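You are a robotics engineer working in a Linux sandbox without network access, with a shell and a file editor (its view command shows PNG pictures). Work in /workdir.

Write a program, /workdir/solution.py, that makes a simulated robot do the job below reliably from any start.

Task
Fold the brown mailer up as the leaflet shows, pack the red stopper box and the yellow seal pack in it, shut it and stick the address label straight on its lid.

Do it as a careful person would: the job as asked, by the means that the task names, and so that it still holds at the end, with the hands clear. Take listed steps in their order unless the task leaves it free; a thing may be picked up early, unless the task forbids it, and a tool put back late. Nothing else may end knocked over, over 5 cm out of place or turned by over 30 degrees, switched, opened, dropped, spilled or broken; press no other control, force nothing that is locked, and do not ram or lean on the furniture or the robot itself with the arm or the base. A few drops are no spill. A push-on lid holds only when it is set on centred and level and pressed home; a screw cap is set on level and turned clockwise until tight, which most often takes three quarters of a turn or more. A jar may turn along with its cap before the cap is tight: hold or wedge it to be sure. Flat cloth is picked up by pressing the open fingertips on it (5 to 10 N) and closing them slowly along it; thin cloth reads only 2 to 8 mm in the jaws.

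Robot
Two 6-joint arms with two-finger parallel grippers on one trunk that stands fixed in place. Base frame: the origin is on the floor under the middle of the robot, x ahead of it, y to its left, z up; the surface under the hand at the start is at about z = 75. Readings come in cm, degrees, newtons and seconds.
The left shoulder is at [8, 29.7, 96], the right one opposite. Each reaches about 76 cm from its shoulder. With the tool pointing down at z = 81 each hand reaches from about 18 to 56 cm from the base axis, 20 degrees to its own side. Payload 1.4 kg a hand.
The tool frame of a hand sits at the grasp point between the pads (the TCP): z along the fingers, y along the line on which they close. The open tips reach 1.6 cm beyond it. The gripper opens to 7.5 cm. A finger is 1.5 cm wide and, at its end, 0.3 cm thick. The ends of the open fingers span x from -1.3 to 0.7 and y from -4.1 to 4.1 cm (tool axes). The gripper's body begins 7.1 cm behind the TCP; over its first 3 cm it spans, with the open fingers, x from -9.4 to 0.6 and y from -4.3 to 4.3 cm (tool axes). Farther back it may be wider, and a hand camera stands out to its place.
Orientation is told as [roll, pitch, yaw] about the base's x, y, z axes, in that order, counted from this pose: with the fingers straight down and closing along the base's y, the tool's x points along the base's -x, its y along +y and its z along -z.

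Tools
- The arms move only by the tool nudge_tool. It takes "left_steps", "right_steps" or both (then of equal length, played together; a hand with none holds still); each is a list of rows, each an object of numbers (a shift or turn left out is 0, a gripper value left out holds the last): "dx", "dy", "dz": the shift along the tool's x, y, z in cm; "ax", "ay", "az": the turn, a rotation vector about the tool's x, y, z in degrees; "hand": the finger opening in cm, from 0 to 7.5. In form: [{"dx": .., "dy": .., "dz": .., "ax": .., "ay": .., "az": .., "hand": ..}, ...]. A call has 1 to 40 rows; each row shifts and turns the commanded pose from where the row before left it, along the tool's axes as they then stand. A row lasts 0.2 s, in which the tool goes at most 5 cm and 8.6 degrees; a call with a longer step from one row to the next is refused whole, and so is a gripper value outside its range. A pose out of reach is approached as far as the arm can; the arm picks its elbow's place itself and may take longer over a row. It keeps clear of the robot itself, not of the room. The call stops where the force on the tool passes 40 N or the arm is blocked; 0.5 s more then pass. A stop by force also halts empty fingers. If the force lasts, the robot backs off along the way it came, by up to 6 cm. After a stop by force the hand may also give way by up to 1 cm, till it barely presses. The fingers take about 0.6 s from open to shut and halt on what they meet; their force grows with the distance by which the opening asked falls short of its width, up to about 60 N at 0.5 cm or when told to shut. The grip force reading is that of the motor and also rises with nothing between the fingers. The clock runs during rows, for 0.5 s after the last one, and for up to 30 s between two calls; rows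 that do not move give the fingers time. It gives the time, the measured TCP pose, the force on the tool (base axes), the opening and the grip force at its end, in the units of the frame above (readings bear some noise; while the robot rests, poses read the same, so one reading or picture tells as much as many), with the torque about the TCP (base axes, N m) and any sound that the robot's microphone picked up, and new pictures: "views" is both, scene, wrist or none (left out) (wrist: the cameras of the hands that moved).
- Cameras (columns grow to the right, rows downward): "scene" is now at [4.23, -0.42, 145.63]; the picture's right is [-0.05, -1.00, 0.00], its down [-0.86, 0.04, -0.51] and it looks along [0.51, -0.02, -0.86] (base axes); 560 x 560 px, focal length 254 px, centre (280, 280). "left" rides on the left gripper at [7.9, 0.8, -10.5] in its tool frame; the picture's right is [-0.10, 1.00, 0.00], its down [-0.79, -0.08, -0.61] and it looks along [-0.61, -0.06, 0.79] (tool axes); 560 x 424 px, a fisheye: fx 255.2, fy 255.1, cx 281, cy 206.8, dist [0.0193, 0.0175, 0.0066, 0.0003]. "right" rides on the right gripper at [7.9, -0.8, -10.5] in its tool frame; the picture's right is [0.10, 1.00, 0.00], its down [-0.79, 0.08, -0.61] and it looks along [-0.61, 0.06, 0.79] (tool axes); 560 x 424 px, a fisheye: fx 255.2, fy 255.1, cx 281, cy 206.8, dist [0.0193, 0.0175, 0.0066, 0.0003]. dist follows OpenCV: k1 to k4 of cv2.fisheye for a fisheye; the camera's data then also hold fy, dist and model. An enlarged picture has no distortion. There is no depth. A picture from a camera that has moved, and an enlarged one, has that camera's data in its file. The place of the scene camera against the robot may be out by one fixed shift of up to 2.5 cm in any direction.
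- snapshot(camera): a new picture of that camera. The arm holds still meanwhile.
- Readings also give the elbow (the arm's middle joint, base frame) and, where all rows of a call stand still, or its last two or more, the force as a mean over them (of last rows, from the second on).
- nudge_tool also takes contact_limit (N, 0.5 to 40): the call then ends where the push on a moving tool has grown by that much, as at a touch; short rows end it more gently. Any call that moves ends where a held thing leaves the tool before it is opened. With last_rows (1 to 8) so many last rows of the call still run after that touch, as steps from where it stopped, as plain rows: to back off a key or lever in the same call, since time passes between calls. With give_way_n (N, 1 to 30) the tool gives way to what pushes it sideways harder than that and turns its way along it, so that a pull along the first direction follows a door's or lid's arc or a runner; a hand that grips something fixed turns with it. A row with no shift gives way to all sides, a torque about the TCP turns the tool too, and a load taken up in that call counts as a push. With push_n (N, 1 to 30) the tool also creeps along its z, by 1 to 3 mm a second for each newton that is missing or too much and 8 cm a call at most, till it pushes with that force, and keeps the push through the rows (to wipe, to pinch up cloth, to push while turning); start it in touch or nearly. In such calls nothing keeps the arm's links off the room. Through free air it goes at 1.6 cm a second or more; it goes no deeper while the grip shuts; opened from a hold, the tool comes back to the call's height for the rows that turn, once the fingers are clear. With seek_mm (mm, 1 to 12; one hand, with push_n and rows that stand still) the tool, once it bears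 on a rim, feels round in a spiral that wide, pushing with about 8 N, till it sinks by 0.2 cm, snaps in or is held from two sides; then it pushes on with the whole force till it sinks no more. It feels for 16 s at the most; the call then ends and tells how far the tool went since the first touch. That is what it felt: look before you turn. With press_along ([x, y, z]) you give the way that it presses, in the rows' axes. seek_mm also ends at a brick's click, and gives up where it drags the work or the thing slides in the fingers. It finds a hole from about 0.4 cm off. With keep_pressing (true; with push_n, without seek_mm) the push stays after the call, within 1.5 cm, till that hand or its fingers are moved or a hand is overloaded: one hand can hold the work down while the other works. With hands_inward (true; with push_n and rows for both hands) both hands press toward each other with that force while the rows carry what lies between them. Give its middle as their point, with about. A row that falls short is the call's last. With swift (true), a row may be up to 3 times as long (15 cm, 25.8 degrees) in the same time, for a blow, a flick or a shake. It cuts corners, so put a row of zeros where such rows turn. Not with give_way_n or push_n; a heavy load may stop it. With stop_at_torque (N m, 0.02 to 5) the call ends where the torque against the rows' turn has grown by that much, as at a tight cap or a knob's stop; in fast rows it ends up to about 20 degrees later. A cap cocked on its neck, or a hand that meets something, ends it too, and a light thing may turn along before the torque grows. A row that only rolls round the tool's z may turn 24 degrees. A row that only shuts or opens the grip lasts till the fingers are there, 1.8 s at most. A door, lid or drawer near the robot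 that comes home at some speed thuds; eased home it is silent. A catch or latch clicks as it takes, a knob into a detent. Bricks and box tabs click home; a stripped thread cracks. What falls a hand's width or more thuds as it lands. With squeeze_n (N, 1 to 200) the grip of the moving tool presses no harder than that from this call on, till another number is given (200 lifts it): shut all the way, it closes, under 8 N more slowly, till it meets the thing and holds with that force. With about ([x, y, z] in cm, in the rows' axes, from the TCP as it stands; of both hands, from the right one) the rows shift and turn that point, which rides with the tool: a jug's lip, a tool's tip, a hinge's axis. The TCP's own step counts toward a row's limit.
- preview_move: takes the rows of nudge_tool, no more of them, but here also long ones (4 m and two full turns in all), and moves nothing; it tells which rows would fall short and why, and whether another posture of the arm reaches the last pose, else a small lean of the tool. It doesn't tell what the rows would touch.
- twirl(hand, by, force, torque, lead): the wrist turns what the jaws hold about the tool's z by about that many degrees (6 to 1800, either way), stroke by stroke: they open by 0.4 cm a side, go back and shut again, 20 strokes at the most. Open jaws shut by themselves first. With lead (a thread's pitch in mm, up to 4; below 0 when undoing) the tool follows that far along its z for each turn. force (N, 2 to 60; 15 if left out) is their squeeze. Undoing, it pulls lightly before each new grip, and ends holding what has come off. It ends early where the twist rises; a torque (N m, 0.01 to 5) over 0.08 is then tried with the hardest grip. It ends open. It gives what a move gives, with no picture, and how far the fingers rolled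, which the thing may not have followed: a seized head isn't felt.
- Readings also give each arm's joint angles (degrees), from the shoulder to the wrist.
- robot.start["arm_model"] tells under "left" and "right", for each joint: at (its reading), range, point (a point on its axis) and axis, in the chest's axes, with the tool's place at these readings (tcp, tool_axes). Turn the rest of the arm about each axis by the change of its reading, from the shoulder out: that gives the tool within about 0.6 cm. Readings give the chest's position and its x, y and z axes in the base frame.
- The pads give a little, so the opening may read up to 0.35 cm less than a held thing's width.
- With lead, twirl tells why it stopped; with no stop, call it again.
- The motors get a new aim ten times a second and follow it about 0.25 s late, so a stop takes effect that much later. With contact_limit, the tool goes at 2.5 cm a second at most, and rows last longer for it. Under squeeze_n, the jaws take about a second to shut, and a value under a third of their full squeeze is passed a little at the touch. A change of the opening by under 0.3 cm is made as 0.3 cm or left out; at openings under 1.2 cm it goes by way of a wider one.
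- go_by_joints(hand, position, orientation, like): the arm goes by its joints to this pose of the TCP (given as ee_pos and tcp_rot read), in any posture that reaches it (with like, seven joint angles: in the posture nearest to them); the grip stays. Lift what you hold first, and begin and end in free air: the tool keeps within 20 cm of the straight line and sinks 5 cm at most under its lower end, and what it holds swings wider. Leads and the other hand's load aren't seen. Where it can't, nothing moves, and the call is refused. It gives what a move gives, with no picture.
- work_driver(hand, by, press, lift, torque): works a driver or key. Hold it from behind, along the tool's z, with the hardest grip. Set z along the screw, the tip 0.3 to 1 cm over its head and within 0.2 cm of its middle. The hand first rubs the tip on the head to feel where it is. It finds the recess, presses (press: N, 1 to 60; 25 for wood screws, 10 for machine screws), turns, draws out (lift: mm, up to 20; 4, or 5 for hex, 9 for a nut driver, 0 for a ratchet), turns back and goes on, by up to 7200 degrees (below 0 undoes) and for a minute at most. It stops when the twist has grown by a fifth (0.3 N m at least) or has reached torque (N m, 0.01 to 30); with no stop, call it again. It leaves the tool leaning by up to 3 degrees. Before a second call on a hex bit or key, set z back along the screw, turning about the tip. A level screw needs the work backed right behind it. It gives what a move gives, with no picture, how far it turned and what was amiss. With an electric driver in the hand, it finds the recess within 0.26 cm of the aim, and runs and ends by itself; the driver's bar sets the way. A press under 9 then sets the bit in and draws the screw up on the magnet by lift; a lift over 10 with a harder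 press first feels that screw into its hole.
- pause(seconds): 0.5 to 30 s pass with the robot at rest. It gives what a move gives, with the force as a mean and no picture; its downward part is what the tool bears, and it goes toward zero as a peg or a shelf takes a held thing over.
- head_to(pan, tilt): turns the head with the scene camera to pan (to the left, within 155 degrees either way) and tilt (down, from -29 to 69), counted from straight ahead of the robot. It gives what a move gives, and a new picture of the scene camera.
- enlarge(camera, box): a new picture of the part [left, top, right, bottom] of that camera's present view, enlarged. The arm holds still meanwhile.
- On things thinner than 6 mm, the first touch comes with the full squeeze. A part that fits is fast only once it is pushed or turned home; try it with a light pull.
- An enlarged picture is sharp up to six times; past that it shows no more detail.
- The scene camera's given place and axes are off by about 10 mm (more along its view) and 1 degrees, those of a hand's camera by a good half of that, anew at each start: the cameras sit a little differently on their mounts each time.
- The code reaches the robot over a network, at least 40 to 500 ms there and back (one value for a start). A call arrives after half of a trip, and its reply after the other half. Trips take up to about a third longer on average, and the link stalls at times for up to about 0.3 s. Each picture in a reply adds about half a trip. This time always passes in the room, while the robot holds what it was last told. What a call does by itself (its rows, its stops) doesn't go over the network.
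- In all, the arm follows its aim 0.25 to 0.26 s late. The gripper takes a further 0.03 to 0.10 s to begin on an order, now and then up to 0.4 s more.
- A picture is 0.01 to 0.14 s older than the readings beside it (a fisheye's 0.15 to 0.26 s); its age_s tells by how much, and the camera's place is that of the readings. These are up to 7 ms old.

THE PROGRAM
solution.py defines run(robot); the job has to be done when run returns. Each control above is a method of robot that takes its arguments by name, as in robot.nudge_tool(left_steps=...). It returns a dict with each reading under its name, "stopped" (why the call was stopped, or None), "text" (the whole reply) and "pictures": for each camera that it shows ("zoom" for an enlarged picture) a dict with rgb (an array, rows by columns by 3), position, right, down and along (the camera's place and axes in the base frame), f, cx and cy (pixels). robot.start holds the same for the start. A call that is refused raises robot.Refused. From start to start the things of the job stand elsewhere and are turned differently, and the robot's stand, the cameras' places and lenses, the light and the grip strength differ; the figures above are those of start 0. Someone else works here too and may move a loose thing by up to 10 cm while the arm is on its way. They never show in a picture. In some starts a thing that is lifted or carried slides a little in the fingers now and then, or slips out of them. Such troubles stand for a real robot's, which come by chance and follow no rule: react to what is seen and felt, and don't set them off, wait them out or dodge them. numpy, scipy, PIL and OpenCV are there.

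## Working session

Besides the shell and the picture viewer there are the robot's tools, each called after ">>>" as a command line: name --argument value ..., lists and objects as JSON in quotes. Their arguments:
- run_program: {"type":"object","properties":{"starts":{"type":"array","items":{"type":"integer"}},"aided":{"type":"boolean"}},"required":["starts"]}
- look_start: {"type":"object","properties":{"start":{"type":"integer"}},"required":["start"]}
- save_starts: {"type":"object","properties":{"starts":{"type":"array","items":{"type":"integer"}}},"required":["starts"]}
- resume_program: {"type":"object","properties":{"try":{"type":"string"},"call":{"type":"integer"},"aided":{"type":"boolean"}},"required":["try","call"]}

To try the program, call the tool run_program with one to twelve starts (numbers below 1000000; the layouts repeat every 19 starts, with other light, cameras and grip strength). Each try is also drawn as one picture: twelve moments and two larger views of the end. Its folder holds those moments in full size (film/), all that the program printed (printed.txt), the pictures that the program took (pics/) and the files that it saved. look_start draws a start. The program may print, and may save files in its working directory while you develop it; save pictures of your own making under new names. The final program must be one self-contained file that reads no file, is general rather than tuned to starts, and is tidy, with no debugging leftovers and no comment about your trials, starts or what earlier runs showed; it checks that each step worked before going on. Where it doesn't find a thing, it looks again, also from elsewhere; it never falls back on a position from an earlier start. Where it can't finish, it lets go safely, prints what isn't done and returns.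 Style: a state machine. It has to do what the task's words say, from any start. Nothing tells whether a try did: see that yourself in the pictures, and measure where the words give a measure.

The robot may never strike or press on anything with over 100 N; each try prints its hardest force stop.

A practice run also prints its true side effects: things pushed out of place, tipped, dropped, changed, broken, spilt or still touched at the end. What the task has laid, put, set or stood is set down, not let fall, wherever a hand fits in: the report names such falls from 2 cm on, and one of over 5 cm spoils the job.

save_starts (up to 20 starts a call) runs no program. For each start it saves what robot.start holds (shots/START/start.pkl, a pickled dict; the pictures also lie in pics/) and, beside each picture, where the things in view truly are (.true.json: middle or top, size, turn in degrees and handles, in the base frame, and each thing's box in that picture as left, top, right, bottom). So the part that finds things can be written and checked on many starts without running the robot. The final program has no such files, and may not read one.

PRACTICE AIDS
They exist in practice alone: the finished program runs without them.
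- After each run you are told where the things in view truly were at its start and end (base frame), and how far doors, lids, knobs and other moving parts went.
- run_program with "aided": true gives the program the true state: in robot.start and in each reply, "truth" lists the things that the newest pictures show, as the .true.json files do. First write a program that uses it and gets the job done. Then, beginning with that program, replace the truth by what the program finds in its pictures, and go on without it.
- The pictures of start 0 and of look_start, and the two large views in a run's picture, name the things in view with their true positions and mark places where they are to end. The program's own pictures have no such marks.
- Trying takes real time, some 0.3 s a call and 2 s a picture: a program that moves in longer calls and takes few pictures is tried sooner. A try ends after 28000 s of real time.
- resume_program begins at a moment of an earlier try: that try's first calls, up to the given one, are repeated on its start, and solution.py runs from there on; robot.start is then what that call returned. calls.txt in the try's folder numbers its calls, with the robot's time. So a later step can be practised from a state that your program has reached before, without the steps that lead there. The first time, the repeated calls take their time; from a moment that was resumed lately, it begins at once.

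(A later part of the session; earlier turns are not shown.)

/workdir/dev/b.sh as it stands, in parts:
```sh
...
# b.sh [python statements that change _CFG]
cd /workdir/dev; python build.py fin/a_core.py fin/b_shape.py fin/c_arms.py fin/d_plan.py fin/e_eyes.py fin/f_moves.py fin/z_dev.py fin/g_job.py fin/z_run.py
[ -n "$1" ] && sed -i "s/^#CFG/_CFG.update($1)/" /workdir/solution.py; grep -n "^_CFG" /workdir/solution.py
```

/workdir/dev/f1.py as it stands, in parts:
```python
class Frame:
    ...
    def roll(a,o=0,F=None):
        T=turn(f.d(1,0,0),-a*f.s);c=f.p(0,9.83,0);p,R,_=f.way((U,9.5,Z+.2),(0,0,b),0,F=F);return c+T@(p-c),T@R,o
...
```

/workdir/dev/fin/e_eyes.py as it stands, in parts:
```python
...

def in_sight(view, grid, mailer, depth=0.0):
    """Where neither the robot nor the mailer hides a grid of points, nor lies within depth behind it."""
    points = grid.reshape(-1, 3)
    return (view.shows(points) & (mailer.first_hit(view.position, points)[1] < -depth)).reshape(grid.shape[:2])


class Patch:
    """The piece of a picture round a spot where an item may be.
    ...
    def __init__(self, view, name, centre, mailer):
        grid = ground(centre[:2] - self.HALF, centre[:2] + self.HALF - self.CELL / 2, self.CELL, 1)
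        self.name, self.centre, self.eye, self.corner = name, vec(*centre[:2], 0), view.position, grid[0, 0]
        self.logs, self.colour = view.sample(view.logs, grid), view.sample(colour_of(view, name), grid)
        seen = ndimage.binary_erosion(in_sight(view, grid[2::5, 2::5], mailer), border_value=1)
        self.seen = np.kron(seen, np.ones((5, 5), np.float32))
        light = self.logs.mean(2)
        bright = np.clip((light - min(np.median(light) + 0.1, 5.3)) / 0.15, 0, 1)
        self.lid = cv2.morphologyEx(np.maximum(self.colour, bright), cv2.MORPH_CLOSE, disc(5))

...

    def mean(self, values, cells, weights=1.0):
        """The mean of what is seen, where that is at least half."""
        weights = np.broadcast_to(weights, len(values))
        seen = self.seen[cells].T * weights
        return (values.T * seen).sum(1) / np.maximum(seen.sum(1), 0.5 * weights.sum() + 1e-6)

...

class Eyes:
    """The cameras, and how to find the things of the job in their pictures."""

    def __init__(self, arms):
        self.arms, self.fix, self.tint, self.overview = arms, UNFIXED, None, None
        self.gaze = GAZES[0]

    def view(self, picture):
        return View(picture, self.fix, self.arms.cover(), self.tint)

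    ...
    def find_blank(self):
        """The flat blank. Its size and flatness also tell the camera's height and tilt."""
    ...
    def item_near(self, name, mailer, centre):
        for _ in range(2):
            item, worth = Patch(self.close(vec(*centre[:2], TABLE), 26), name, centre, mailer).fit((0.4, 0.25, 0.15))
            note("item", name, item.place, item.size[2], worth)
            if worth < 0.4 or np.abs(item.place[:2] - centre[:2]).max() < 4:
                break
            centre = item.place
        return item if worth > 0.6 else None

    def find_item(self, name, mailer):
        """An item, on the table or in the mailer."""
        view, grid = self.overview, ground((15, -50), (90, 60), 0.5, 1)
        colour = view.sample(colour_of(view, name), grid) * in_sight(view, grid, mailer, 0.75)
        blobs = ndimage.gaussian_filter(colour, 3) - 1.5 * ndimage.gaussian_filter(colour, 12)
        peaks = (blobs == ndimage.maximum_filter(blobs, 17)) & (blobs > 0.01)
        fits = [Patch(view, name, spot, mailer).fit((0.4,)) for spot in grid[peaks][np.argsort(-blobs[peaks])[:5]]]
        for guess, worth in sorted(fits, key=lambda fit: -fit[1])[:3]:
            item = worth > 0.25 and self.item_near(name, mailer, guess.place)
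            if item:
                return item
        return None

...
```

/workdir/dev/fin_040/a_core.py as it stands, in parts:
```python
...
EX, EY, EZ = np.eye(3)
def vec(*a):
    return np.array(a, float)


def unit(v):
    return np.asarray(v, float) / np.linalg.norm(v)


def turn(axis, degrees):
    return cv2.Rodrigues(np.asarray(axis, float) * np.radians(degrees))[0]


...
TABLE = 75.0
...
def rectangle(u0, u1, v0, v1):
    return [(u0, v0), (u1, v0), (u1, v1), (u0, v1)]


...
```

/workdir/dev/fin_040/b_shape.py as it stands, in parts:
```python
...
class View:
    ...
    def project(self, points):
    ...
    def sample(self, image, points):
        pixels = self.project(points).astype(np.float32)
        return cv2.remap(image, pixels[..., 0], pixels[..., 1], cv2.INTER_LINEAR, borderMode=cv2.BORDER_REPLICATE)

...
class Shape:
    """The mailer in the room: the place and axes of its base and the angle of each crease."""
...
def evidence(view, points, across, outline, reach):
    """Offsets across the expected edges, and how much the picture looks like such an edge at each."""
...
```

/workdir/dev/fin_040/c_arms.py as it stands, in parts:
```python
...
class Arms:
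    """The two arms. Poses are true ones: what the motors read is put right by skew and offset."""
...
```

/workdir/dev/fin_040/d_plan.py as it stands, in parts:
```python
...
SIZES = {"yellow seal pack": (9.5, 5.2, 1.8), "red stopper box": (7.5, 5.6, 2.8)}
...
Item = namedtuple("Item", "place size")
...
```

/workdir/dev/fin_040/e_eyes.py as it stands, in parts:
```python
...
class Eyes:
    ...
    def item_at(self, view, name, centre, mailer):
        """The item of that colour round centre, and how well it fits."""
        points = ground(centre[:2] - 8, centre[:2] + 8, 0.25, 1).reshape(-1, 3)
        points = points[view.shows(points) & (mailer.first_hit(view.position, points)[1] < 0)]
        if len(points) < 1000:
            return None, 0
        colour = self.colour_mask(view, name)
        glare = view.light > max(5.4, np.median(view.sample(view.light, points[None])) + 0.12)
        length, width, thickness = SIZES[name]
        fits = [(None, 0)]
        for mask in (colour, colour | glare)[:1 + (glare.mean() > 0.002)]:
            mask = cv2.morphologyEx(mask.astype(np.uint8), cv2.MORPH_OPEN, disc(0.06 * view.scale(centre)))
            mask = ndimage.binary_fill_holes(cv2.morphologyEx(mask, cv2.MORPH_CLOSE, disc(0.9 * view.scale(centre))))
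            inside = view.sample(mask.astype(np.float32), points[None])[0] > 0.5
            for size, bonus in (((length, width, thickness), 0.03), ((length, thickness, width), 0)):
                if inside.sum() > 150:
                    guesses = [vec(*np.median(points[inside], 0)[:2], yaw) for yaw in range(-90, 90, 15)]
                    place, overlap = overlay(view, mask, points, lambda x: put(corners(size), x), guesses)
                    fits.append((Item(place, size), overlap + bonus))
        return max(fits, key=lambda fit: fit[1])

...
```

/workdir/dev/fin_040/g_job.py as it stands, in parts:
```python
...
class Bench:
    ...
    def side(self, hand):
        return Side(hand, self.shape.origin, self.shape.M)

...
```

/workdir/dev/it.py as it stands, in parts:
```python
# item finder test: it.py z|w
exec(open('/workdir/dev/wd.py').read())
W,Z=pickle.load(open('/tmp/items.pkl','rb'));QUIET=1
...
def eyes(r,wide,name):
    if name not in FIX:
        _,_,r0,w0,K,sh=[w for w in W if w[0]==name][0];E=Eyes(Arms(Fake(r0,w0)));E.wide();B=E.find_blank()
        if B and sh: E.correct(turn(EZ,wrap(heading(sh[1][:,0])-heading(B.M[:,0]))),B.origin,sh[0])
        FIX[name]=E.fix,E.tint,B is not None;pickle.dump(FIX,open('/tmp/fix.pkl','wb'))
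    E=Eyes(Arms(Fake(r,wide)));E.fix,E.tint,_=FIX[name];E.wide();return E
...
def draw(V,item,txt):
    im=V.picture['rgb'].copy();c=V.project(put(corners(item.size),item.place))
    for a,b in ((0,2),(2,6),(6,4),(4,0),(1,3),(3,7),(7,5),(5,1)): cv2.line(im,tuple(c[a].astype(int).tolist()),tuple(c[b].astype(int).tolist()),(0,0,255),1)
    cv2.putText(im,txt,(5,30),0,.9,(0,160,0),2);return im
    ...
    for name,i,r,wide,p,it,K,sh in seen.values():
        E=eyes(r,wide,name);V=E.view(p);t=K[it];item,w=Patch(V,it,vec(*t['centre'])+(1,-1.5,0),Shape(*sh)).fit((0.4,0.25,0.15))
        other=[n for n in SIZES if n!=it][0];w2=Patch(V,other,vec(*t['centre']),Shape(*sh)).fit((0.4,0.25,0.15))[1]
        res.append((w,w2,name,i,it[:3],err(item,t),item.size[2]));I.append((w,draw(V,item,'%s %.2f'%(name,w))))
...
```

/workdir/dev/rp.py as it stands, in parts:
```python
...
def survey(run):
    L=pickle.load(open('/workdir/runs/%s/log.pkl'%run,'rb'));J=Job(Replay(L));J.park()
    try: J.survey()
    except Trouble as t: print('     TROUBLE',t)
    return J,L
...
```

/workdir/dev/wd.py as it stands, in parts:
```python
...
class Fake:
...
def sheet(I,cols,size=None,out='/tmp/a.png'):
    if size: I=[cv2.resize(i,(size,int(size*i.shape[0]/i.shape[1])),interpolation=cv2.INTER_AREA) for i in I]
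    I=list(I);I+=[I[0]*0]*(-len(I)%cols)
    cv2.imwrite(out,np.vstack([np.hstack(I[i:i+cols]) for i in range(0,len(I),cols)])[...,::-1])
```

View /tmp/a.png

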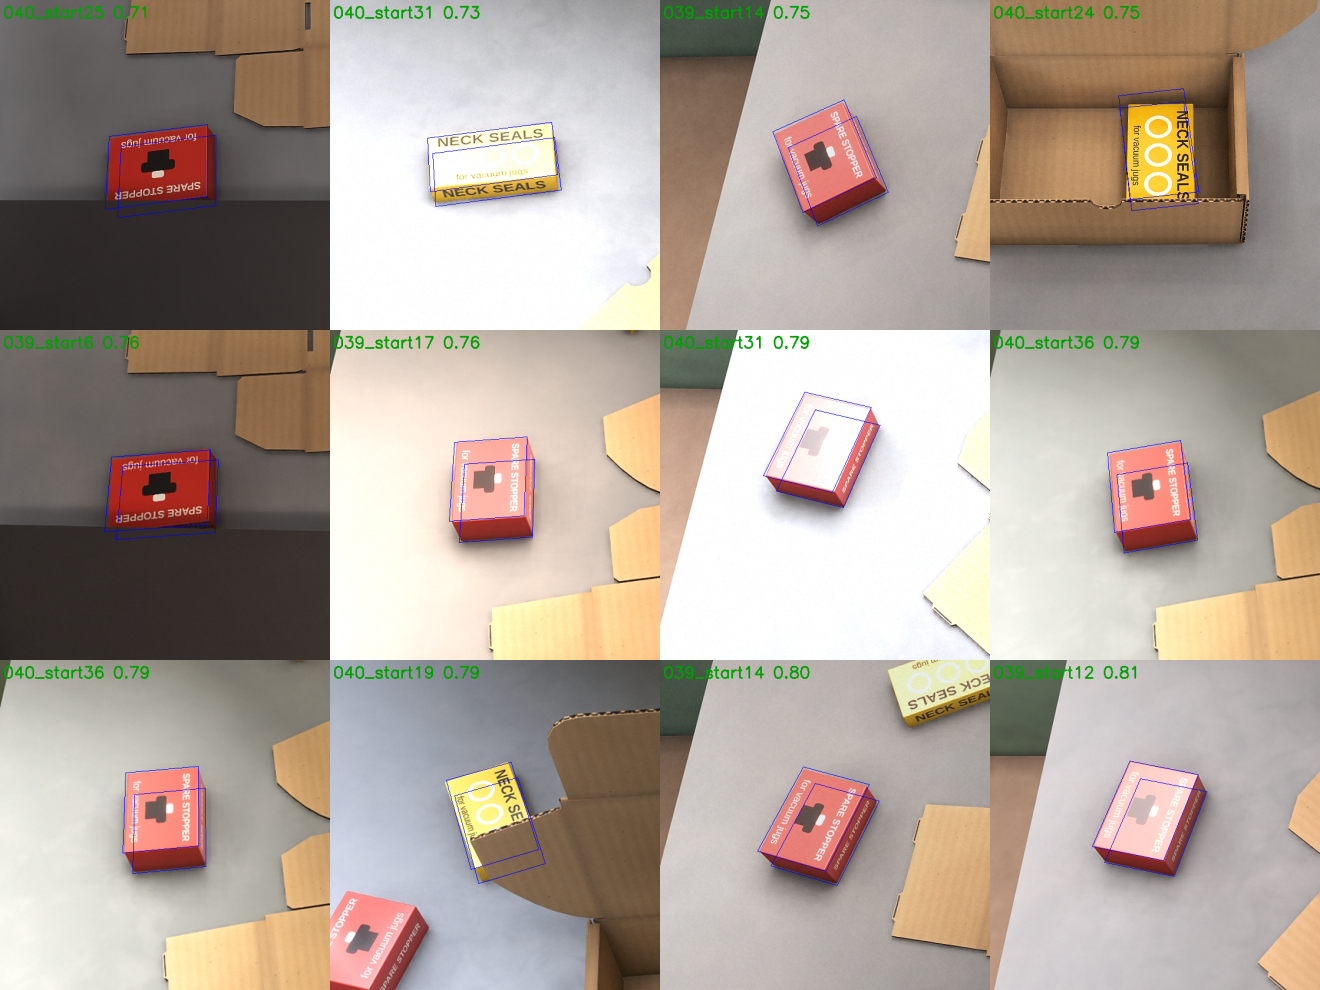

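```bash
cd /workdir/dev; python - <<'E'
s=open('fin/e_eyes.py').read()
a=s.index("    def mean(self, values, cells");b=s.index("class Eyes:")
s=s[:a]+'''    def mean(self, values, cells, weights):
        """The mean of what is seen, where that is at least half."""
        weights = np.broadcast_to(weights, values.T.shape)
        seen = self.seen[cells].T * weights
        return (values.T * seen).sum(1) / np.maximum(seen.sum(1), 0.5 * weights.sum(1) + 1e-6)

    def share(self, image, points, weights=1.0):
        cells = self.cells(points)
        return self.mean(image[cells], cells, weights)

    def edge(self, points, across, weights=1.0):
        inner, outer = self.cells(points - across), self.cells(points + across)
        change = np.abs(self.logs[inner] - self.logs[outer]).max(2)
        return self.mean(change / (change + 0.08), outer, weights)

    def likeness(self, size, spots, yaw, width):
        """How much the picture looks like a block with that yaw at each of the spots."""
        outline = np.c_[rectangle(-size[0] / 2, size[0] / 2, -size[1] / 2, size[1] / 2), np.zeros(4)] @ turn(EZ, yaw).T
        sides = [(np.linspace(a, b, int(np.linalg.norm(b - a) / 0.8) + 2)[1:-1], unit(np.cross(b - a, EZ)))
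                 for a, b in zip(outline, np.roll(outline, -1, 0))]
        out = np.vstack([np.broadcast_to(normal, points.shape) for points, normal in sides])
        foot, up = np.vstack([points for points, _ in sides]) + spots[:, None] + EZ * TABLE, EZ * size[2]
        facing = np.maximum(((self.eye - foot) * out).sum(2), 0)
        rim, inset = foot + (facing == 0)[..., None] * up, foot + up - (0.2 + width) * out
        edges = 0.8 * self.edge(rim, width * out) + 0.2 * self.edge(foot + up, width * out, facing)
        coloured = np.maximum(self.share(self.colour, foot + up / 2, facing), self.share(self.colour, inset))
        return (edges * np.minimum(0.3 + coloured, 1) + 0.5 * (self.share(self.top, inset) - 1)
                - 0.3 * self.share(self.colour, rim + (0.3 + width) * out))

    def fit(self, sizes, widths=(0.4, 0.25, 0.25, 0.15)):
        """The item of one of these sizes that suits the picture best, and how well it does."""
        fits = []
        for i, size in enumerate(sizes):
            place, steps, turns = self.centre, np.arange(-4.8, 5, 0.6), np.arange(-90, 90, 10)
            for width in (0.4, *widths):
                spots = vec(*place[:2], 0) + [(a, b, 0) for a in steps for b in steps]
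                worths = np.array([self.likeness(size, spots, place[2] + angle, width) for angle in turns])
                worths -= 0.005 * np.linalg.norm(spots - self.centre, axis=1)
                j, k = np.unravel_index(worths.argmax(), worths.shape)
                place = vec(*spots[k, :2], place[2] + turns[j])
                steps, turns = np.linspace(-1.5, 1.5, 7) * width, np.linspace(-25, 25, 9) * width
            fits.append((Item(place, size), worths.max() - 0.1 * i))
        return max(fits, key=lambda fit: fit[1])


def lying(name):
    """An item's sizes when it lies flat and when it stands on its long side."""
    length, width, thickness = SIZES[name]
    return (length, width, thickness), (length, thickness, width)


'''+s[b:]
s=s.replace("self.lid = cv2","self.top = cv2").replace("self.name, self.centre, self.eye, self.corner = name, vec","self.centre, self.eye, self.corner = vec")
s=s.replace(".fit((0.4, 0.25, 0.15))",".fit(lying(name))").replace("mailer).fit((0.4,)) for","mailer).fit(lying(name)[:1], ()) for")
open('fin/e_eyes.py','w').write(s)
s=open('it.py').read()
s=s.replace("Shape(*sh)).fit((0.4,0.25,0.15))\n","Shape(*sh)).fit(lying(it))\n").replace(".fit((0.4,0.25,0.15))[1]",".fit(lying(other))[1]")
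open('it.py','w').write(s)
E
python it.py z & python it.py w '032|040' > /tmp/w1.txt; wait; cat /tmp/w1.txt
```

```text
82 0.45 s each
0.70 -0.00 040_start25 24 red [ 0.  -0.4 -1.4] 2.8
0.70 0.10 040_start19 204 yel [-0.3  0.3 -1.5] 1.8
0.73 0.19 040_start27 224 yel [ 0.2 -0.2  0.4] 1.8
0.74 0.15 040_start31 23 yel [-1.1  1.6 -3.1] 1.8
0.75 -0.22 039_start14 83 red [-0.2 -0.7  1. ] 2.8
0.76 0.04 039_start17 26 red [ 0.  -0.4  0. ] 2.8
0.77 0.06 039_start6 24 red [ 0.1 -0.4  0.8] 2.8
0.77 0.75 040_start24 278 red [-0.  -0.1 -0.4] 2.8
0.78 0.15 040_start31 29 red [-0.5  2.2 -1.1] 2.8
0.79 -0.02 040_start36 24 red [-0.2 -1.3  0.9] 2.8
0.80 -0.01 040_start36 39 red [-0.1 -1.4  1.5] 2.8
0.82 -0.02 040_start36 70 red [-0.2 -1.2  0.5] 2.8
0.87 0.13 040_start19 222 yel [1.5 0.4 2.6] 1.8
0.88 0.07 040_start27 242 yel [ 1.8  0.1 -0.6] 1.8
0.90 -0.05 040_start24 256 yel [1.5 0.1 0.5] 1.8
median 0.8646654687071538 wrong colour [0.2  0.33 0.39 0.55 0.75 0.78]
42 1.48 s each [0.67 0.73 0.79 0.82]
```

```bash
cd /workdir/dev; python - <<'E'
s=open('fin/e_eyes.py').read()
s=s.replace("bright = np.clip((light - min(np.median(light) + 0.1, 5.3)) / 0.15, 0, 1)","bright = np.clip((light - min(np.median(light) + 0.1, 5.3)) / 0.15, 0, 1) * (view.sample(view.brown, grid) < 0.7)")
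open('fin/e_eyes.py','w').write(s)
E
rm -f /tmp/a.png; python it.py w 'shot|039' > /tmp/w1.txt & python it.py z; wait; cat /tmp/w1.txt
```

```text
82 0.46 s each
0.70 -0.05 040_start25 24 red [ 0.  -0.4 -1.4] 2.8
0.70 0.08 040_start19 204 yel [-0.3  0.3 -1.5] 1.8
0.73 -0.12 040_start27 224 yel [ 0.2 -0.2  0.4] 1.8
0.74 0.15 040_start31 23 yel [-1.1  1.6 -3.1] 1.8
0.75 -0.22 039_start14 83 red [-0.2 -0.7  1. ] 2.8
0.76 0.04 039_start17 26 red [ 0.  -0.4  0. ] 2.8
0.77 0.06 039_start6 24 red [ 0.1 -0.4  0.8] 2.8
0.77 0.75 040_start24 278 red [-0.  -0.1 -0.4] 2.8
0.78 0.15 040_start31 29 red [-0.5  2.2 -1.1] 2.8
0.79 -0.02 040_start36 24 red [-0.2 -1.3  0.9] 2.8
0.80 -0.01 040_start36 39 red [-0.1 -1.4  1.5] 2.8
0.82 -0.02 040_start36 70 red [-0.2 -1.2  0.5] 2.8
0.87 -0.16 040_start19 222 yel [1.5 0.4 2.6] 1.8
0.88 -0.11 040_start27 242 yel [ 1.8  0.1 -0.6] 1.8
0.90 -0.09 040_start24 256 yel [1.5 0.1 0.5] 1.8
median 0.8646654687071538 wrong colour [0.15 0.39 0.44 0.75 0.78 0.79]
65 1.41 s each [0.62 0.7  0.75 0.79]
```

```bash
cd /workdir/dev; cat > /tmp/i2.py <<'E'
import sys;sys.argv=['','none']
exec(open('/workdir/dev/it.py').read().split("I=[];t0")[0])
I=[]
for name,i,r,wide,p,it,K,sh in Z:
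    if (name,i) in (('040_start19',222),('040_start27',242),('040_start24',256)):
        E=eyes(r,wide,name);V=E.view(p);t=K[it];P=Patch(V,it,vec(*t['centre'])+(1,-1.5,0),Shape(*sh));item,w=P.fit(lying(it));I.append(draw(V,item,'%.2f'%w))
        print(t['centre'],t['yaw'],item.place,P.likeness(item.size,np.array([[*t['centre'][:2],0]]),t['yaw'],0.15),sh[2])
        I.append(cv2.resize((np.dstack([P.seen,P.top,P.colour])[::-1,::-1]*255).astype(np.uint8),(560,560)))
sheet(I,3,400)
E
rm -f /tmp/a.png; python /tmp/i2.py | cut -c1-150
```

```text
[43.1, 5.9, 76.2] -176.0 [44.575   6.325   6.5625] [0.45645458] {'right front ear': 89.5, 'right wall top': 81.6, 'right inner wall': 97.7, 'right out
[44.6, 3.3, 76.2] -178.0 [46.075  3.4    2.5  ] [0.73102783] {'right back ear': 89.6, 'right outer wall': 89.7, 'back wall': 89.1, 'right wall top': 8
[43.0, 5.5, 76.2] -176.0 [44.8     5.6     3.4375] [0.76364087] {'right front ear': 89.5, 'front wall': 89.1, 'left inner wall': 90.1, 'left wall top'
```

View /tmp/a.png

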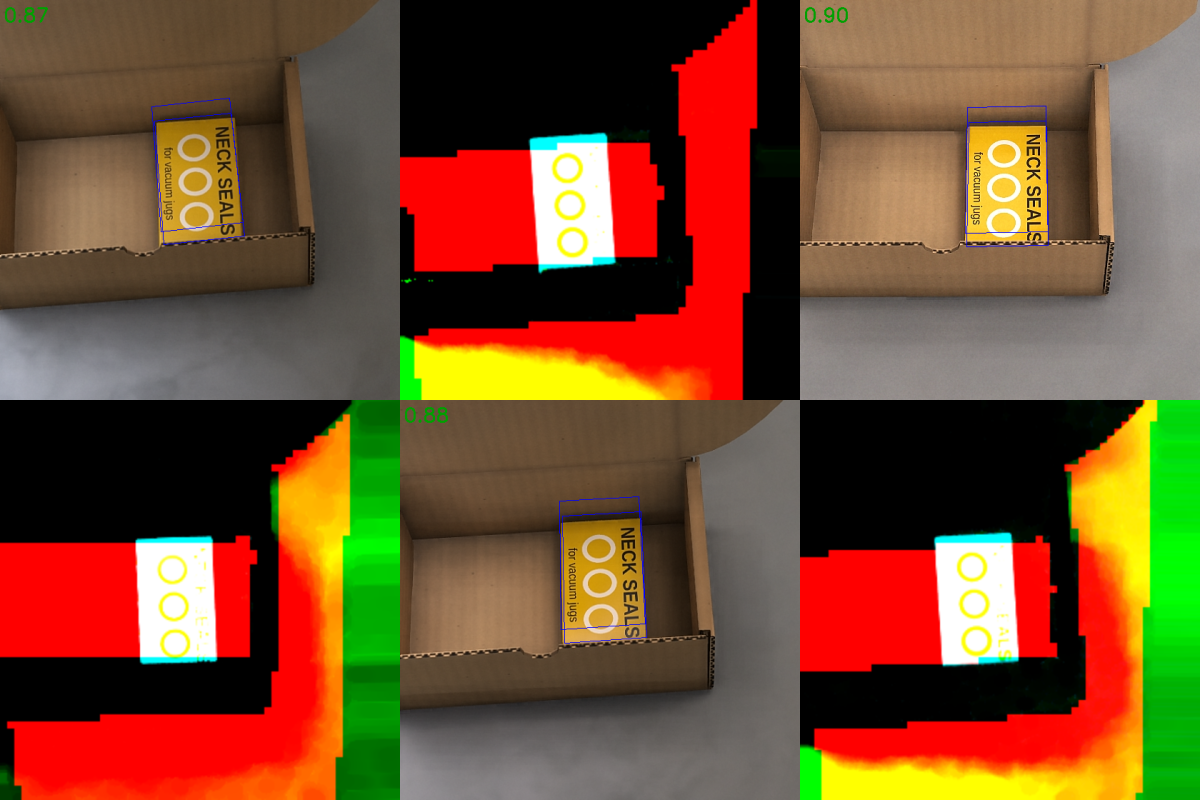

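```bash
cd /workdir/dev; sed -i 's|self.HALF - self.CELL / 2, self.CELL, 1)|self.HALF - self.CELL / 2, self.CELL, 3)|' fin/e_eyes.py; python it.py w '040' all > /tmp/w1.txt & python it.py z; wait; cat /tmp/w1.txt
cat > /tmp/i3.py <<'E'
exec(open('/workdir/dev/wd.py').read())
I=[]
for run in ('040_start31','040_start36','040_start20','039_start17'):
    L=pickle.load(open('/workdir/runs/%s/log.pkl'%run,'rb'));i=[j for j,x in enumerate(L) if x[0]=='head_to'][0];r=L[i][2]
    F=Fake(r,r['pictures']['scene']);F.queue=[L[i+1][2]];E=Eyes(Arms(F));E.wide();B=E.find_blank();V=E.view(L[i+1][2]['pictures']['zoom'])
    print(run,E.tint);im=V.picture['rgb'].copy();_,p,a,o=B.edges(V);ev=evidence(V,p,a,o,0.15)[1].max(1)
    for q,e in zip(V.project(p),ev): cv2.circle(im,tuple(q.astype(int).tolist()),1,(0,0,255) if e>.4 else (255,0,0),-1)
    I.append(im)
sheet(I,2,560)
E
rm -f /tmp/a.png; python /tmp/i3.py
```

```text
82 0.39 s each
0.69 -0.21 040_start25 24 red [ 0.  -0.4 -2.4] 2.8
0.73 -0.09 039_start6 24 red [ 0.2 -0.4  0.4] 2.8
0.73 0.09 040_start19 204 yel [-0.4  0.2 -1.5] 1.8
0.73 -0.08 040_start27 224 yel [ 0.3 -0.2  0.4] 1.8
0.74 0.15 040_start31 23 yel [-1.1  1.7 -2.1] 1.8
0.76 -0.21 039_start14 83 red [-0.2 -0.7  1. ] 2.8
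0.77 0.66 040_start24 278 red [-0.   0.  -0.4] 2.8
0.77 0.15 040_start31 29 red [-0.5  2.3 -1.1] 2.8
0.77 0.05 039_start17 26 red [ 0.  -0.3  0.6] 2.8
0.79 -0.02 040_start36 24 red [-0.1 -1.3  0.9] 2.8
0.80 -0.02 040_start36 39 red [-0.1 -1.4  1.5] 2.8
0.81 -0.01 040_start36 70 red [-0.2 -1.2  2.1] 2.8
0.82 -0.17 040_start24 256 yel [1.5 0.1 1.1] 1.8
0.84 -0.13 040_start27 242 yel [1.7 0.1 0.7] 1.8
0.85 -0.15 040_start19 222 yel [1.6 0.4 1. ] 1.8
median 0.8610246088947098 wrong colour [0.15 0.25 0.34 0.66 0.76 0.76]
040_start19 295 yel 1.0 None None []
040_start19 295 red 1.0 None None [np.float64(0.45), np.float64(0.48), np.float64(0.48)]
040_start24 332 yel 1.0 None None []
040_start24 332 red 1.0 None None []
040_start24 370 yel 1.0 None None []
040_start24 370 red 1.0 None None []
040_start24 405 yel 1.0 None None []
040_start24 405 red 1.0 None None []
040_start24 440 yel 1.0 None None []
040_start24 440 red 1.0 None None []
040_start27 315 yel 1.0 None None []
040_start27 315 red 1.0 None None []
98 0.94 s each [0.73 0.76 0.79 0.81]
    blank 0.64 0.45555326 [43.3 -2.4 73.5] [   0.6    0.2 -130.7]
040_start31 (array([0.00155028, 0.00139547], dtype=float32), np.float32(0.5046021))
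    blank 0.82 0.63336027 [42.1 -3.8 74.6] [-0.6 -0.   9.6]
040_start36 (array([0.02197096, 0.0560607 ], dtype=float32), np.float32(0.57760537))
    blank 0.70 0.7309891 [44.7 11.9 72.6] [ 0.   0.2 32.6]
040_start20 (array([0.00552288, 0.02321   ], dtype=float32), np.float32(0.49512303))
    blank 0.85 0.74073327 [42.6 -2.2 75.1] [-0.1 -0.7  8.7]
039_start17 (array([0.08821344, 0.07313204], dtype=float32), np.float32(0.4826358))
```

View /tmp/a.png

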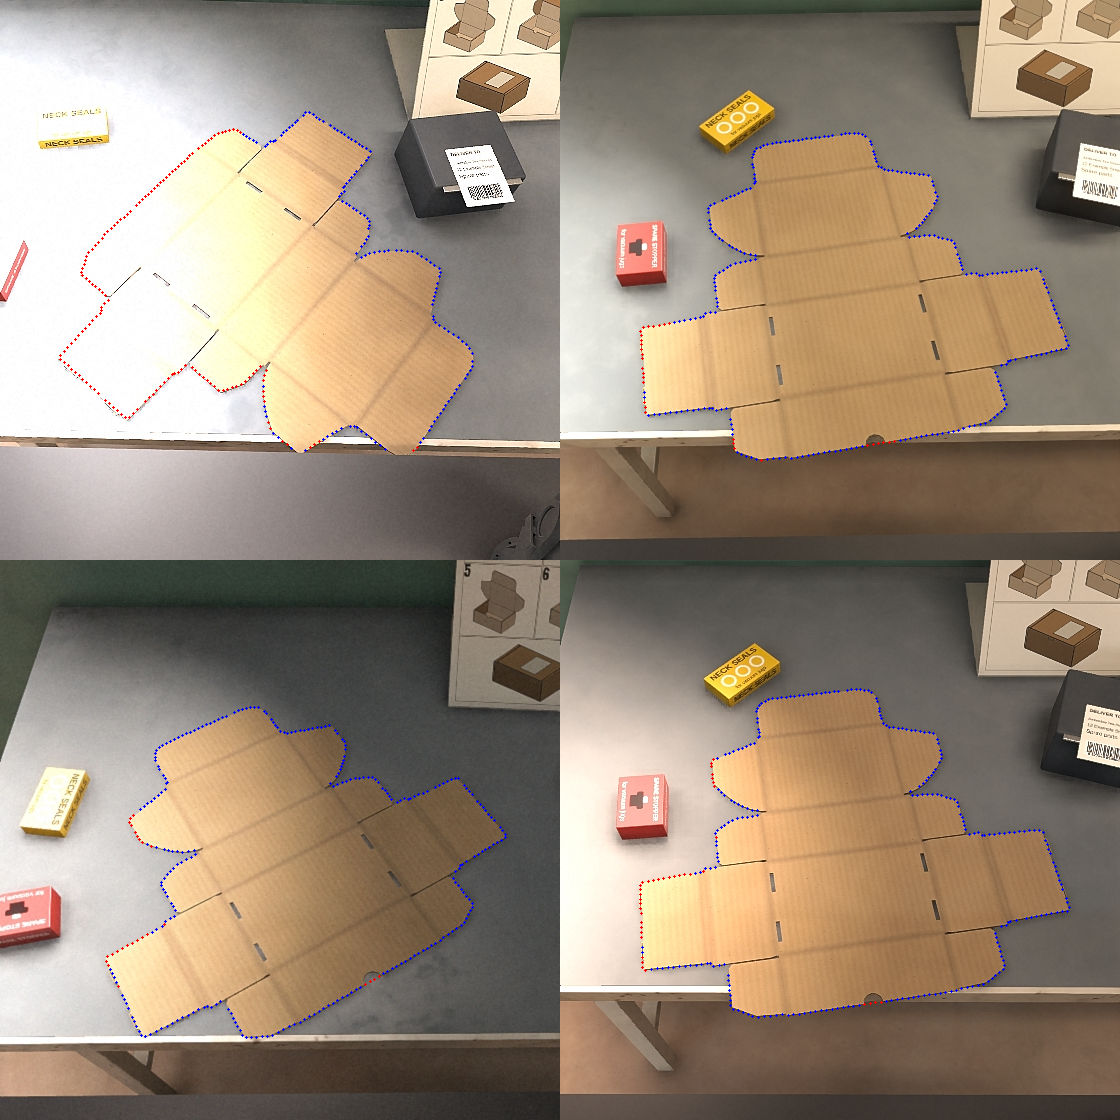

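```bash
cd /workdir/dev; python - <<'E'
s=open('fin/e_eyes.py').read()
s=s.replace("""        edges = 0.8 * self.edge(rim, width * out) + 0.2 * self.edge(foot + up, width * out, facing)
""","""        edges = self.edge(np.hstack([rim, foot + up]), width * np.vstack([out, out]),
                          np.hstack([np.ones_like(facing), 0.4 * (facing > 0)]))
""").replace("def edge(self, points, across, weights=1.0):","def edge(self, points, across, weights):")
open('fin/e_eyes.py','w').write(s)
E
python it.py w '040|shot' > /tmp/w1.txt & python it.py z; wait; cat /tmp/w1.txt
```

```text
82 0.42 s each
0.69 -0.21 040_start25 24 red [ 0.  -0.4 -2.4] 2.8
0.71 -0.09 039_start6 24 red [ 0.  -0.3 -1.8] 2.8
0.73 0.16 040_start31 23 yel [-1.1  1.9 -2.1] 1.8
0.74 -0.21 039_start14 83 red [-0.2 -0.7  1. ] 2.8
0.76 0.06 039_start17 26 red [ 0.  -0.3  0.6] 2.8
0.76 0.15 040_start31 29 red [-0.5  2.3 -1.1] 2.8
0.78 -0.02 040_start36 24 red [-0.1 -1.3  0.9] 2.8
0.78 -0.01 040_start36 39 red [-0.1 -1.4  1.5] 2.8
0.79 -0.25 039_start14 24 red [-0.3 -0.6  1.1] 2.8
0.80 0.01 039_start12 24 red [-0.1 -0.2  2.1] 2.8
0.80 -0.00 040_start36 70 red [-0.2 -1.2  2.1] 2.8
median 0.8647327793140234 wrong colour [0.16 0.25 0.31 0.63 0.76 0.77]
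59 1.09 s each [0.62 0.72 0.78 0.8 ]
```

```bash
cd /workdir/dev; python - <<'E'
s=open('fin/e_eyes.py').read()
s=s.replace('''def in_sight(view, grid, mailer, depth=0.0):
    """Where neither the robot nor the mailer hides a grid of points, nor lies within depth behind it."""''','''def in_sight(view, grid, mailer):
    """Where neither the robot nor the mailer hides a grid of points."""''').replace("[1] < -depth)","[1] < 0)").replace("in_sight(view, grid, mailer, 0.75)","in_sight(view, grid, mailer)")
open('fin/e_eyes.py','w').write(s)
E
cat /tmp/d5.py; python /tmp/d5.py 2>&1 | tail -40; cat guard.py; cat rep.py
```

```text
import sys;ARG=sys.argv[1:];sys.argv=sys.argv[:1]
exec(open('/workdir/dev/rp.py').read().split("if __name__")[0])
np.set_printoptions(suppress=True,precision=1,linewidth=200)
for s in (19,23,24,27,29,32,34,36):
    run='040_start%d'%s
    L=pickle.load(open('/workdir/runs/%s/log.pkl'%run,'rb'));S=pickle.load(open('/workdir/runs/%s/states.pkl'%run,'rb'));sk=S[max(S)][1]['skew']
    out=[]
    for c,(n,k,r) in enumerate(L[:140]):
        for h in SIDE:
            if h+'_steps' in k:
                p=Pose(vec(*r[h+'_ee_pos']),from_rpy(r[h+'_tcp_rot']));R=from_rotvec(sk[h]@joint_axes(h,p))@p.R;o=r[h+'_opening']
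                z=min((p.p+R@vec(x,y*o/2,1.6))[2] for x in(-.6,.6) for y in(-1,1))
                if z<75.9: out.append('%d%s%s %.2f(%.0f)'%(c+1,h[0],'o' if o>3 else '',z-75,r[h+'_ft_force'][2]))
    print(s,{h:np.round(v,1).tolist() for h,v in sk.items()});print('   ',' '.join(out))
19 {'left': [-2.7, -0.2, -0.2, -0.2, -0.5, -1.6], 'right': [1.0, -0.1, -0.1, -0.1, 0.6, 0.2]}
    34r 0.13(15) 37lo -0.07(4) 42l 0.64(4) 53l -0.07(14) 56ro 0.08(3) 85l 0.11(19)
23 {'left': [-0.5, -2.1, -2.1, -2.1, 0.2, 0.3], 'right': [-2.9, 1.4, 1.4, 1.4, -1.4, 1.3]}
    32r 0.56(16) 35lo -0.22(2) 40l 0.54(2) 67l -0.31(15) 70ro 0.45(9) 75ro 0.53(4)
24 {'left': [-1.4, -0.2, -0.2, -0.2, 1.1, -0.2], 'right': [-0.6, -1.0, -1.0, -1.0, 1.8, -0.6]}
    29lo 0.65(1) 30lo 0.54(1) 34lo 0.65(3) 35lo 0.60(-1) 40lo 0.66(1) 41lo 0.62(0) 46lo 0.83(0) 47lo 0.57(3) 48lo 0.61(1) 54r 0.04(14) 57lo 0.26(5) 87l 0.13(16) 90ro 0.05(3) 95r 0.87(3) 119l 0.11(20)
27 {'left': [0.9, -0.2, -0.2, -0.2, 3.7, 1.4], 'right': [-0.3, -0.4, -0.4, -0.4, -2.0, -0.9]}
    31lo 0.52(0) 32lo 0.44(1) 37lo 0.72(1) 38lo 0.69(0) 45l -0.01(4) 45r -0.03(5) 46l -0.02(6) 46r 0.05(5) 56r -0.10(14) 59lo 0.19(4) 75l 0.29(16) 78ro -0.10(1) 83r 0.75(2) 107l 0.32(22)
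29 {'left': [-0.1, -0.7, -0.7, -0.7, -2.0, 3.2], 'right': [1.1, 0.3, 0.3, 0.3, 0.9, -3.2]}
    31l 0.59(1) 32l 0.61(-1) 33l 0.60(0) 40lo 0.70(1) 41lo 0.57(-1) 42lo 0.43(1) 46lo 0.72(1) 47lo 0.58(1) 53lo 0.55(1) 54lo 0.39(0) 60lo 0.61(0) 61lo 0.69(-1) 67l -0.05(16) 70ro 0.11(4) 75r 0.87(3) 100r 0.31(16) 103lo -0.07(3) 108l 0.79(2) 132l -0.10(19) 140l 0.22(1)
32 {'left': [0.1, 0.2, 0.2, 0.2, 2.0, -1.4], 'right': [-0.7, 0.4, 0.4, 0.4, -1.0, 2.1]}
    32lo 0.60(1) 33lo 0.50(1) 38lo 0.70(1) 39lo 0.72(1) 45r 0.18(15) 48lo 0.18(6) 78l 0.26(15) 81ro 0.10(2)
34 {'left': [1.8, -0.2, -0.2, -0.2, 0.4, -1.1], 'right': [-3.2, 1.0, 1.0, 1.0, 0.7, -3.4]}
    32lo 0.68(0) 33lo 0.12(2) 34lo 0.10(1) 39lo 0.58(0) 40lo 0.49(-0) 48l -0.10(6) 48r 0.12(5) 49l -0.06(6) 49r 0.14(6) 59r 0.49(15) 62lo -0.01(3) 67l 0.74(3) 78l 0.02(15) 81ro 0.48(4) 130l 0.21(20) 133ro 0.81(3) 134ro 0.81(4) 135ro 0.81(5) 137l 0.63(2) 138l 0.62(2)
36 {'left': [-1.1, -0.5, -0.5, -0.5, 1.3, -1.4], 'right': [-0.1, -0.3, -0.3, -0.3, -1.2, 1.2]}
    31lo 0.85(-0) 32lo 0.26(1) 33l -0.07(-1) 34l -0.19(1) 35l -0.16(0) 42lo 0.78(1) 43lo 0.50(1) 44lo 0.43(-1) 49lo 0.65(-0) 50lo 0.60(0) 56r -0.09(15) 59lo -0.06(5) 64l 0.79(4) 91l 0.14(14) 94ro -0.05(2) 99r 0.82(3) 123l 0.11(21)
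from fitg import parts,segd
from core import *
def feats(h,poses):
    A=parts(h,poses);n=len(poses);F={};s=SIDE[h]
    rep=lambda *a:np.tile(vec(*a),(n,1))
    B=dict(trunk=(rep(0,0,20),rep(0,0,140)),base=(rep(6,30*s,86),rep(6,30*s,96)),upper=A['upper'])
    t=np.linspace(0,1,5)[:,None,None]
    for a in A:
        if a=='upper': continue
        g=a.rstrip('12')
        def put(b,d): F[g,b]=np.minimum(F.get((g,b),1e9),d)
        for b in B:
            if not (a=='fore' and b=='upper'): put(b,segd(*A[a],*B[b]))
        p=A[a][0]+t*(A[a][1]-A[a][0]);dx=p[...,0]-13.5;dz=p[...,2]-84
        put('deck',(np.hypot(np.maximum(dx,0),np.maximum(dz,0))+np.minimum(np.maximum(dx,dz),0)).min(0))
    return F
if __name__=='__main__':
    import pickle,re,collections
    ok=[];bad=[]
    for W,r in pickle.load(open('../runs/016_start9/prev.pkl','rb')):
        ms=re.findall(r'(left|right) hand would fall short: row (\d+)[^(]*\(row \d+: ([^;]*);',r)
        n=len(W['left']);first=min([int(m[1]) for m in ms]+[n+1])
        ok+=W['left'][max(7,first-6):first-1]
        if ms and 'body' in ms[0][2] and first>8: bad.append(W['left'][first-1])
    Fo,Fb=feats('left',ok),feats('left',bad)
    lo={k:np.percentile(Fo[k],.3) for k in Fo};m=np.array([Fb[k]-lo[k] for k in Fo]);K=list(Fo);c=collections.Counter(m.argmin(0))
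    for i,n in c.most_common(): print(K[i],n,'least ok %.1f'%lo[K[i]],np.round(np.percentile(m[i][m.argmin(0)==i],[0,25,50,75,100]),1))
    un=np.where(m.min(0)>2.5)[0];print(len(un))
    for i in un[:14]: print(np.round(bad[i][0]),np.round(to_rpy(bad[i][1])),np.round(joints_for('left',*bad[i])[0]))
LIM={('f','deck'):4.3,('b','deck'):6.3,('cam','deck'):4.5,('w','deck'):4.8,('link','deck'):7,('fore','deck'):9,('motor','deck'):7,('cam','base'):8,('f','base'):9.3,('b','base'):9.3,('w','base'):9.3,('link','base'):10,('cam','upper'):6.2,('f','upper'):8,('w','upper'):8,('b','upper'):8,('motor','upper'):9.5,('link','upper'):9.2}
def body_room(h,p,R):
    F=feats(h,[(p,R)]);k=min(LIM,key=lambda k:F[k][0]-LIM[k]);return F[k][0]-LIM[k],k
RAD=dict(upper=3.5,fore=3.5,link=3.8,motor=3,cam=2.3,f=1,w=1,b=1.3)
def arm_room(L,R,ol=7.5,orr=7.5):
    A,B=parts('left',[L],ol),parts('right',[R],orr);ka,kb=list(A),list(B)
    a=np.array([A[k][:,0] for k in ka]);b=np.array([B[k][:,0] for k in kb]);i,j=np.meshgrid(range(len(ka)),range(len(kb)),indexing='ij');i,j=i.ravel(),j.ravel()
    r=np.array([RAD[k.rstrip('12')] for k in ka]);d=segd(a[i,0],a[i,1],b[j,0],b[j,1])-r[i]-r[j];m=d.argmin();return d[m],(ka[i[m]],kb[j[m]])
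"""The whole job in the replica, looks replaced by the truth. rep.py LAYOUT [from-state-number] [-u stopstate]"""
import sys,os;sys.path.insert(0,'/workdir/dev');ARGS=sys.argv[1:];sys.argv=['x']
import sim,ideal
from ideal import *
K=int(ARGS[0]);OUT='/tmp/rep%d'%K;os.makedirs(OUT,exist_ok=True)
T=LAY[K];m=T['brown mailer'];S=sim.Sim(c=m['centre'][:2],yaw=m['yaw']+90,mu=.5,mut=.5);r0=S.reply;S.width=None;S.t=0;S.clicks=0
def reply():
    r=r0()
    for h in SIDE:
        r[h+'_joint angles']=[0]*7
        if S.width and S.width[0]==h: r[h+'_opening']=S.width[1]
    n=int(S.d.eq_active[:2].sum())
    r['heard']='click' if n>S.clicks else None;S.clicks=n
    return r
S.reply=reply;S.start=reply();S.worst=lambda *a:0
class Halt(Exception): pass
def note(*a):
    if a[0]=='==':
        print('       touched:',S.touched());J.n+=1
        pickle.dump((S.state(),a[1],{k:v for k,v in J.__dict__.items() if k in('stations','zone','moved','latched','lab','stuck')},J.shape and (J.shape.origin,J.shape.M,J.shape.angles),{n:tuple(i) for n,i in J.items.items()},{h:tuple(p) for h,p in J.arms.told.items()}),open('%s/%d.pkl'%(OUT,J.n),'wb'))
        if '-u' in ARGS and a[1]==ARGS[ARGS.index('-u')+1]: raise Halt
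        a=a+('#%d'%J.n,)
    print('  ',fmt(a),flush=True)
    if a[0]=='TROUBLE':
        J.bad+=1
        if J.bad>(0 if '-1' in ARGS else 2): raise Halt
ideal.note=note
class Rep(Mock):
    def look(s,ranges=()):
        t={x['name'].replace('brown mailer','').strip():x for x in S.reply()['truth']};ranges=dict(ranges)
        if 'lid' in ranges and t['lid']['now']<80: b=np.radians(90-t['back wall']['now']);K=vec(7.1*np.sin(b),0,7.1*np.cos(b)-7.1)+12*slant(t['lid']['now']-np.degrees(b));e=np.degrees(np.arctan2(-K[0],K[2]));t['tuck flap']['now']+=t['lid']['now']-np.degrees(b)-e;t['lid']['now']=e
        s.expect({n:t[n]['now'] for n in ranges},vec(*t['']['centre'][:2],wrap(t['']['yaw']+90)));S.shot()
        print('     look',fmt([s.place]),'tilt',t['']['tilt'],' '.join('%s %.0f'%(n.replace('left ','L').replace('right ','R').replace('front ','f').replace('back ','b').replace(' wall',''),x['now']) for n,x in t.items() if n and (abs(x['now']-s.angle(n))>8 or n in ranges)),flush=True)
    seat_tabs=Job.seat_tabs;tuck_in=Job.tuck_in
    def sight(s,h): return 1
    def shut_lid(s):
        i=S.m.body('blank').id
        if S.m.body_mass[i]<.1: S.m.body_mass[i]+=.12;S.m.body_inertia[i]*=5
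        return Job.shut_lid(s)
J=Rep(S);J.T=T;J.k=K;J.n=0;J.bad=0
if len(ARGS)>1 and ARGS[1].isdigit():
    J.survey();st,name,d,sh,items,told=pickle.load(open('%s/%s.pkl'%(OUT,ARGS[1]),'rb'));S.restore(st);S.clicks=int(S.d.eq_active[:2].sum());J.__dict__.update(d);J.shape=Shape(*sh);J.items={n:Item(*i) for n,i in items.items()};J.arms.told={h:Pose(*p) for h,p in told.items()};J.arms.now.update(S.reply());J.n=int(ARGS[1])-2
    def survey(): return getattr(J,name)
    J.survey=survey;OUT0=OUT;OUT='/tmp/repx';os.makedirs(OUT,exist_ok=True)
    if '-s' in ARGS: OUT=OUT0;J.n+=0
if '-w' in ARGS: S.view=eval('dict(%s)'%ARGS[ARGS.index('-w')+1])
if '-f' in ARGS: S.film=int(ARGS[ARGS.index('-f')+1])
try: J.run()
except Halt: pass
print('touched',S.touched());pickle.dump(S.frames,open('/tmp/frames%d.pkl'%K,'wb'))
```

```bash
cd /workdir/dev; cat /tmp/d4.py; cat > /tmp/d6.py <<'E'
import pickle,glob
for d in sorted(glob.glob('/workdir/runs/03[4-9]*')+glob.glob('/workdir/runs/04*')):
    try: L=pickle.load(open(d+'/log.pkl','rb'))
    except Exception: continue
    seen=set()
    for c,x in enumerate(L):
        n,k,r=x
        for a,b in r.items():
            if 'out of reach' in a and (a,str(b)) not in seen:
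                seen.add((a,str(b)));print(d.split('/')[-1],c+1,{h:len(v) for h,v in k.items() if 'steps' in h},repr(a)[:200],repr(b)[:260],r['stopped'])
E
python /tmp/d6.py | cut -c1-480 | tail -12
```

```text
import sys;ARG=sys.argv[1:];sys.argv=sys.argv[:1]
exec(open('/workdir/dev/rp.py').read().split("if __name__")[0])
np.set_printoptions(suppress=True,precision=1,linewidth=200)
run,a,b=ARG[0],int(ARG[1]),int(ARG[2])
L=pickle.load(open('/workdir/runs/%s/log.pkl'%run,'rb'));S=pickle.load(open('/workdir/runs/%s/states.pkl'%run,'rb'))
c0=max(c for c in S if c<=a);told={h:Pose(*p) for h,p in S[c0][1]['told'].items()}
for c in range(c0,b):
    n,k,r=L[c]
    for h in SIDE:
        for w in k.get(h+'_steps',[]):
            p=told[h];told[h]=Pose(p.p+p.R@vec(w['dx'],w['dy'],w['dz']),p.R@from_rotvec(vec(w['ax'],w['ay'],w['az'])))
    if c+1>=a and n=='nudge_tool':
        for h in SIDE:
            p,R=vec(*r[h+'_ee_pos']),from_rpy(r[h+'_tcp_rot'])
            if h+'_steps' in k or r['stopped']: print(c+1,h[0],'told',told[h].p,'off',p-told[h].p,'rot',rotvec(R@told[h].R.T),'F',vec(*r[h+'_ft_force']),'q',joints_for(h,*told[h][:2])[0],'STOP' if r['stopped'] else '')
    if r['stopped']: told={h:Pose(vec(*r[h+'_ee_pos']),from_rpy(r[h+'_tcp_rot'])) for h in SIDE}
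039_start12 47 {'right_steps': 34} 'right hand out of reach, approached as far as the arm can' "row 16 (row 16: the arm can't take that pose from this posture; short by 2.1 cm and 3.0 degrees)" None
039_start12 50 {'right_steps': 10} 'right hand out of reach, approached as far as the arm can' "row 4 (row 4: the arm can't take that pose from this posture; short by 0.8 cm and 0.0 degrees)" None
039_start12 61 {'right_steps': 34} 'right hand out of reach, approached as far as the arm can' "row 15 (row 15: the arm can't take that pose from this posture; short by 1.1 cm and 1.0 degrees)" None
039_start12 64 {'right_steps': 10} 'right hand out of reach, approached as far as the arm can' "row 5 (row 5: the arm can't take that pose from this posture; short by 0.9 cm and 0.0 degrees)" None
039_start12 75 {'right_steps': 34} 'right hand out of reach, approached as far as the arm can' "row 16 (row 16: the arm can't take that pose from this posture; short by 2.0 cm and 3.0 degrees)" None
040_start23 101 {'right_steps': 9} 'right hand out of reach, approached as far as the arm can' "row 2 (row 2: the arm would meet the robot's body; short by 0.5 cm and 0.0 degrees)" None
040_start25 32 {'left_steps': 5} 'left hand out of reach, approached as far as the arm can' "row 2 (row 2: the arm would meet the robot's body; short by 0.9 cm and 0.0 degrees)" None
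040_start25 42 {'left_steps': 5} 'left hand out of reach, approached as far as the arm can' "row 2 (row 2: the arm would meet the robot's body; short by 0.8 cm and 0.0 degrees)" None
040_start29 136 {'right_steps': 20} 'right hand out of reach, approached as far as the arm can' 'row 7 (row 7: the arm would meet the other arm; short by 0.7 cm and 1.0 degrees)' None
040_start29 161 {'left_steps': 40} 'left hand out of reach, approached as far as the arm can' 'row 38 (row 38: the arm would meet the other arm; short by 0.2 cm and 4.0 degrees)' None
040_start34 104 {'right_steps': 12} 'right hand out of reach, approached as far as the arm can' "row 3 (row 3: the arm would meet the robot's body; short by 0.4 cm and 0.0 degrees)" None
```

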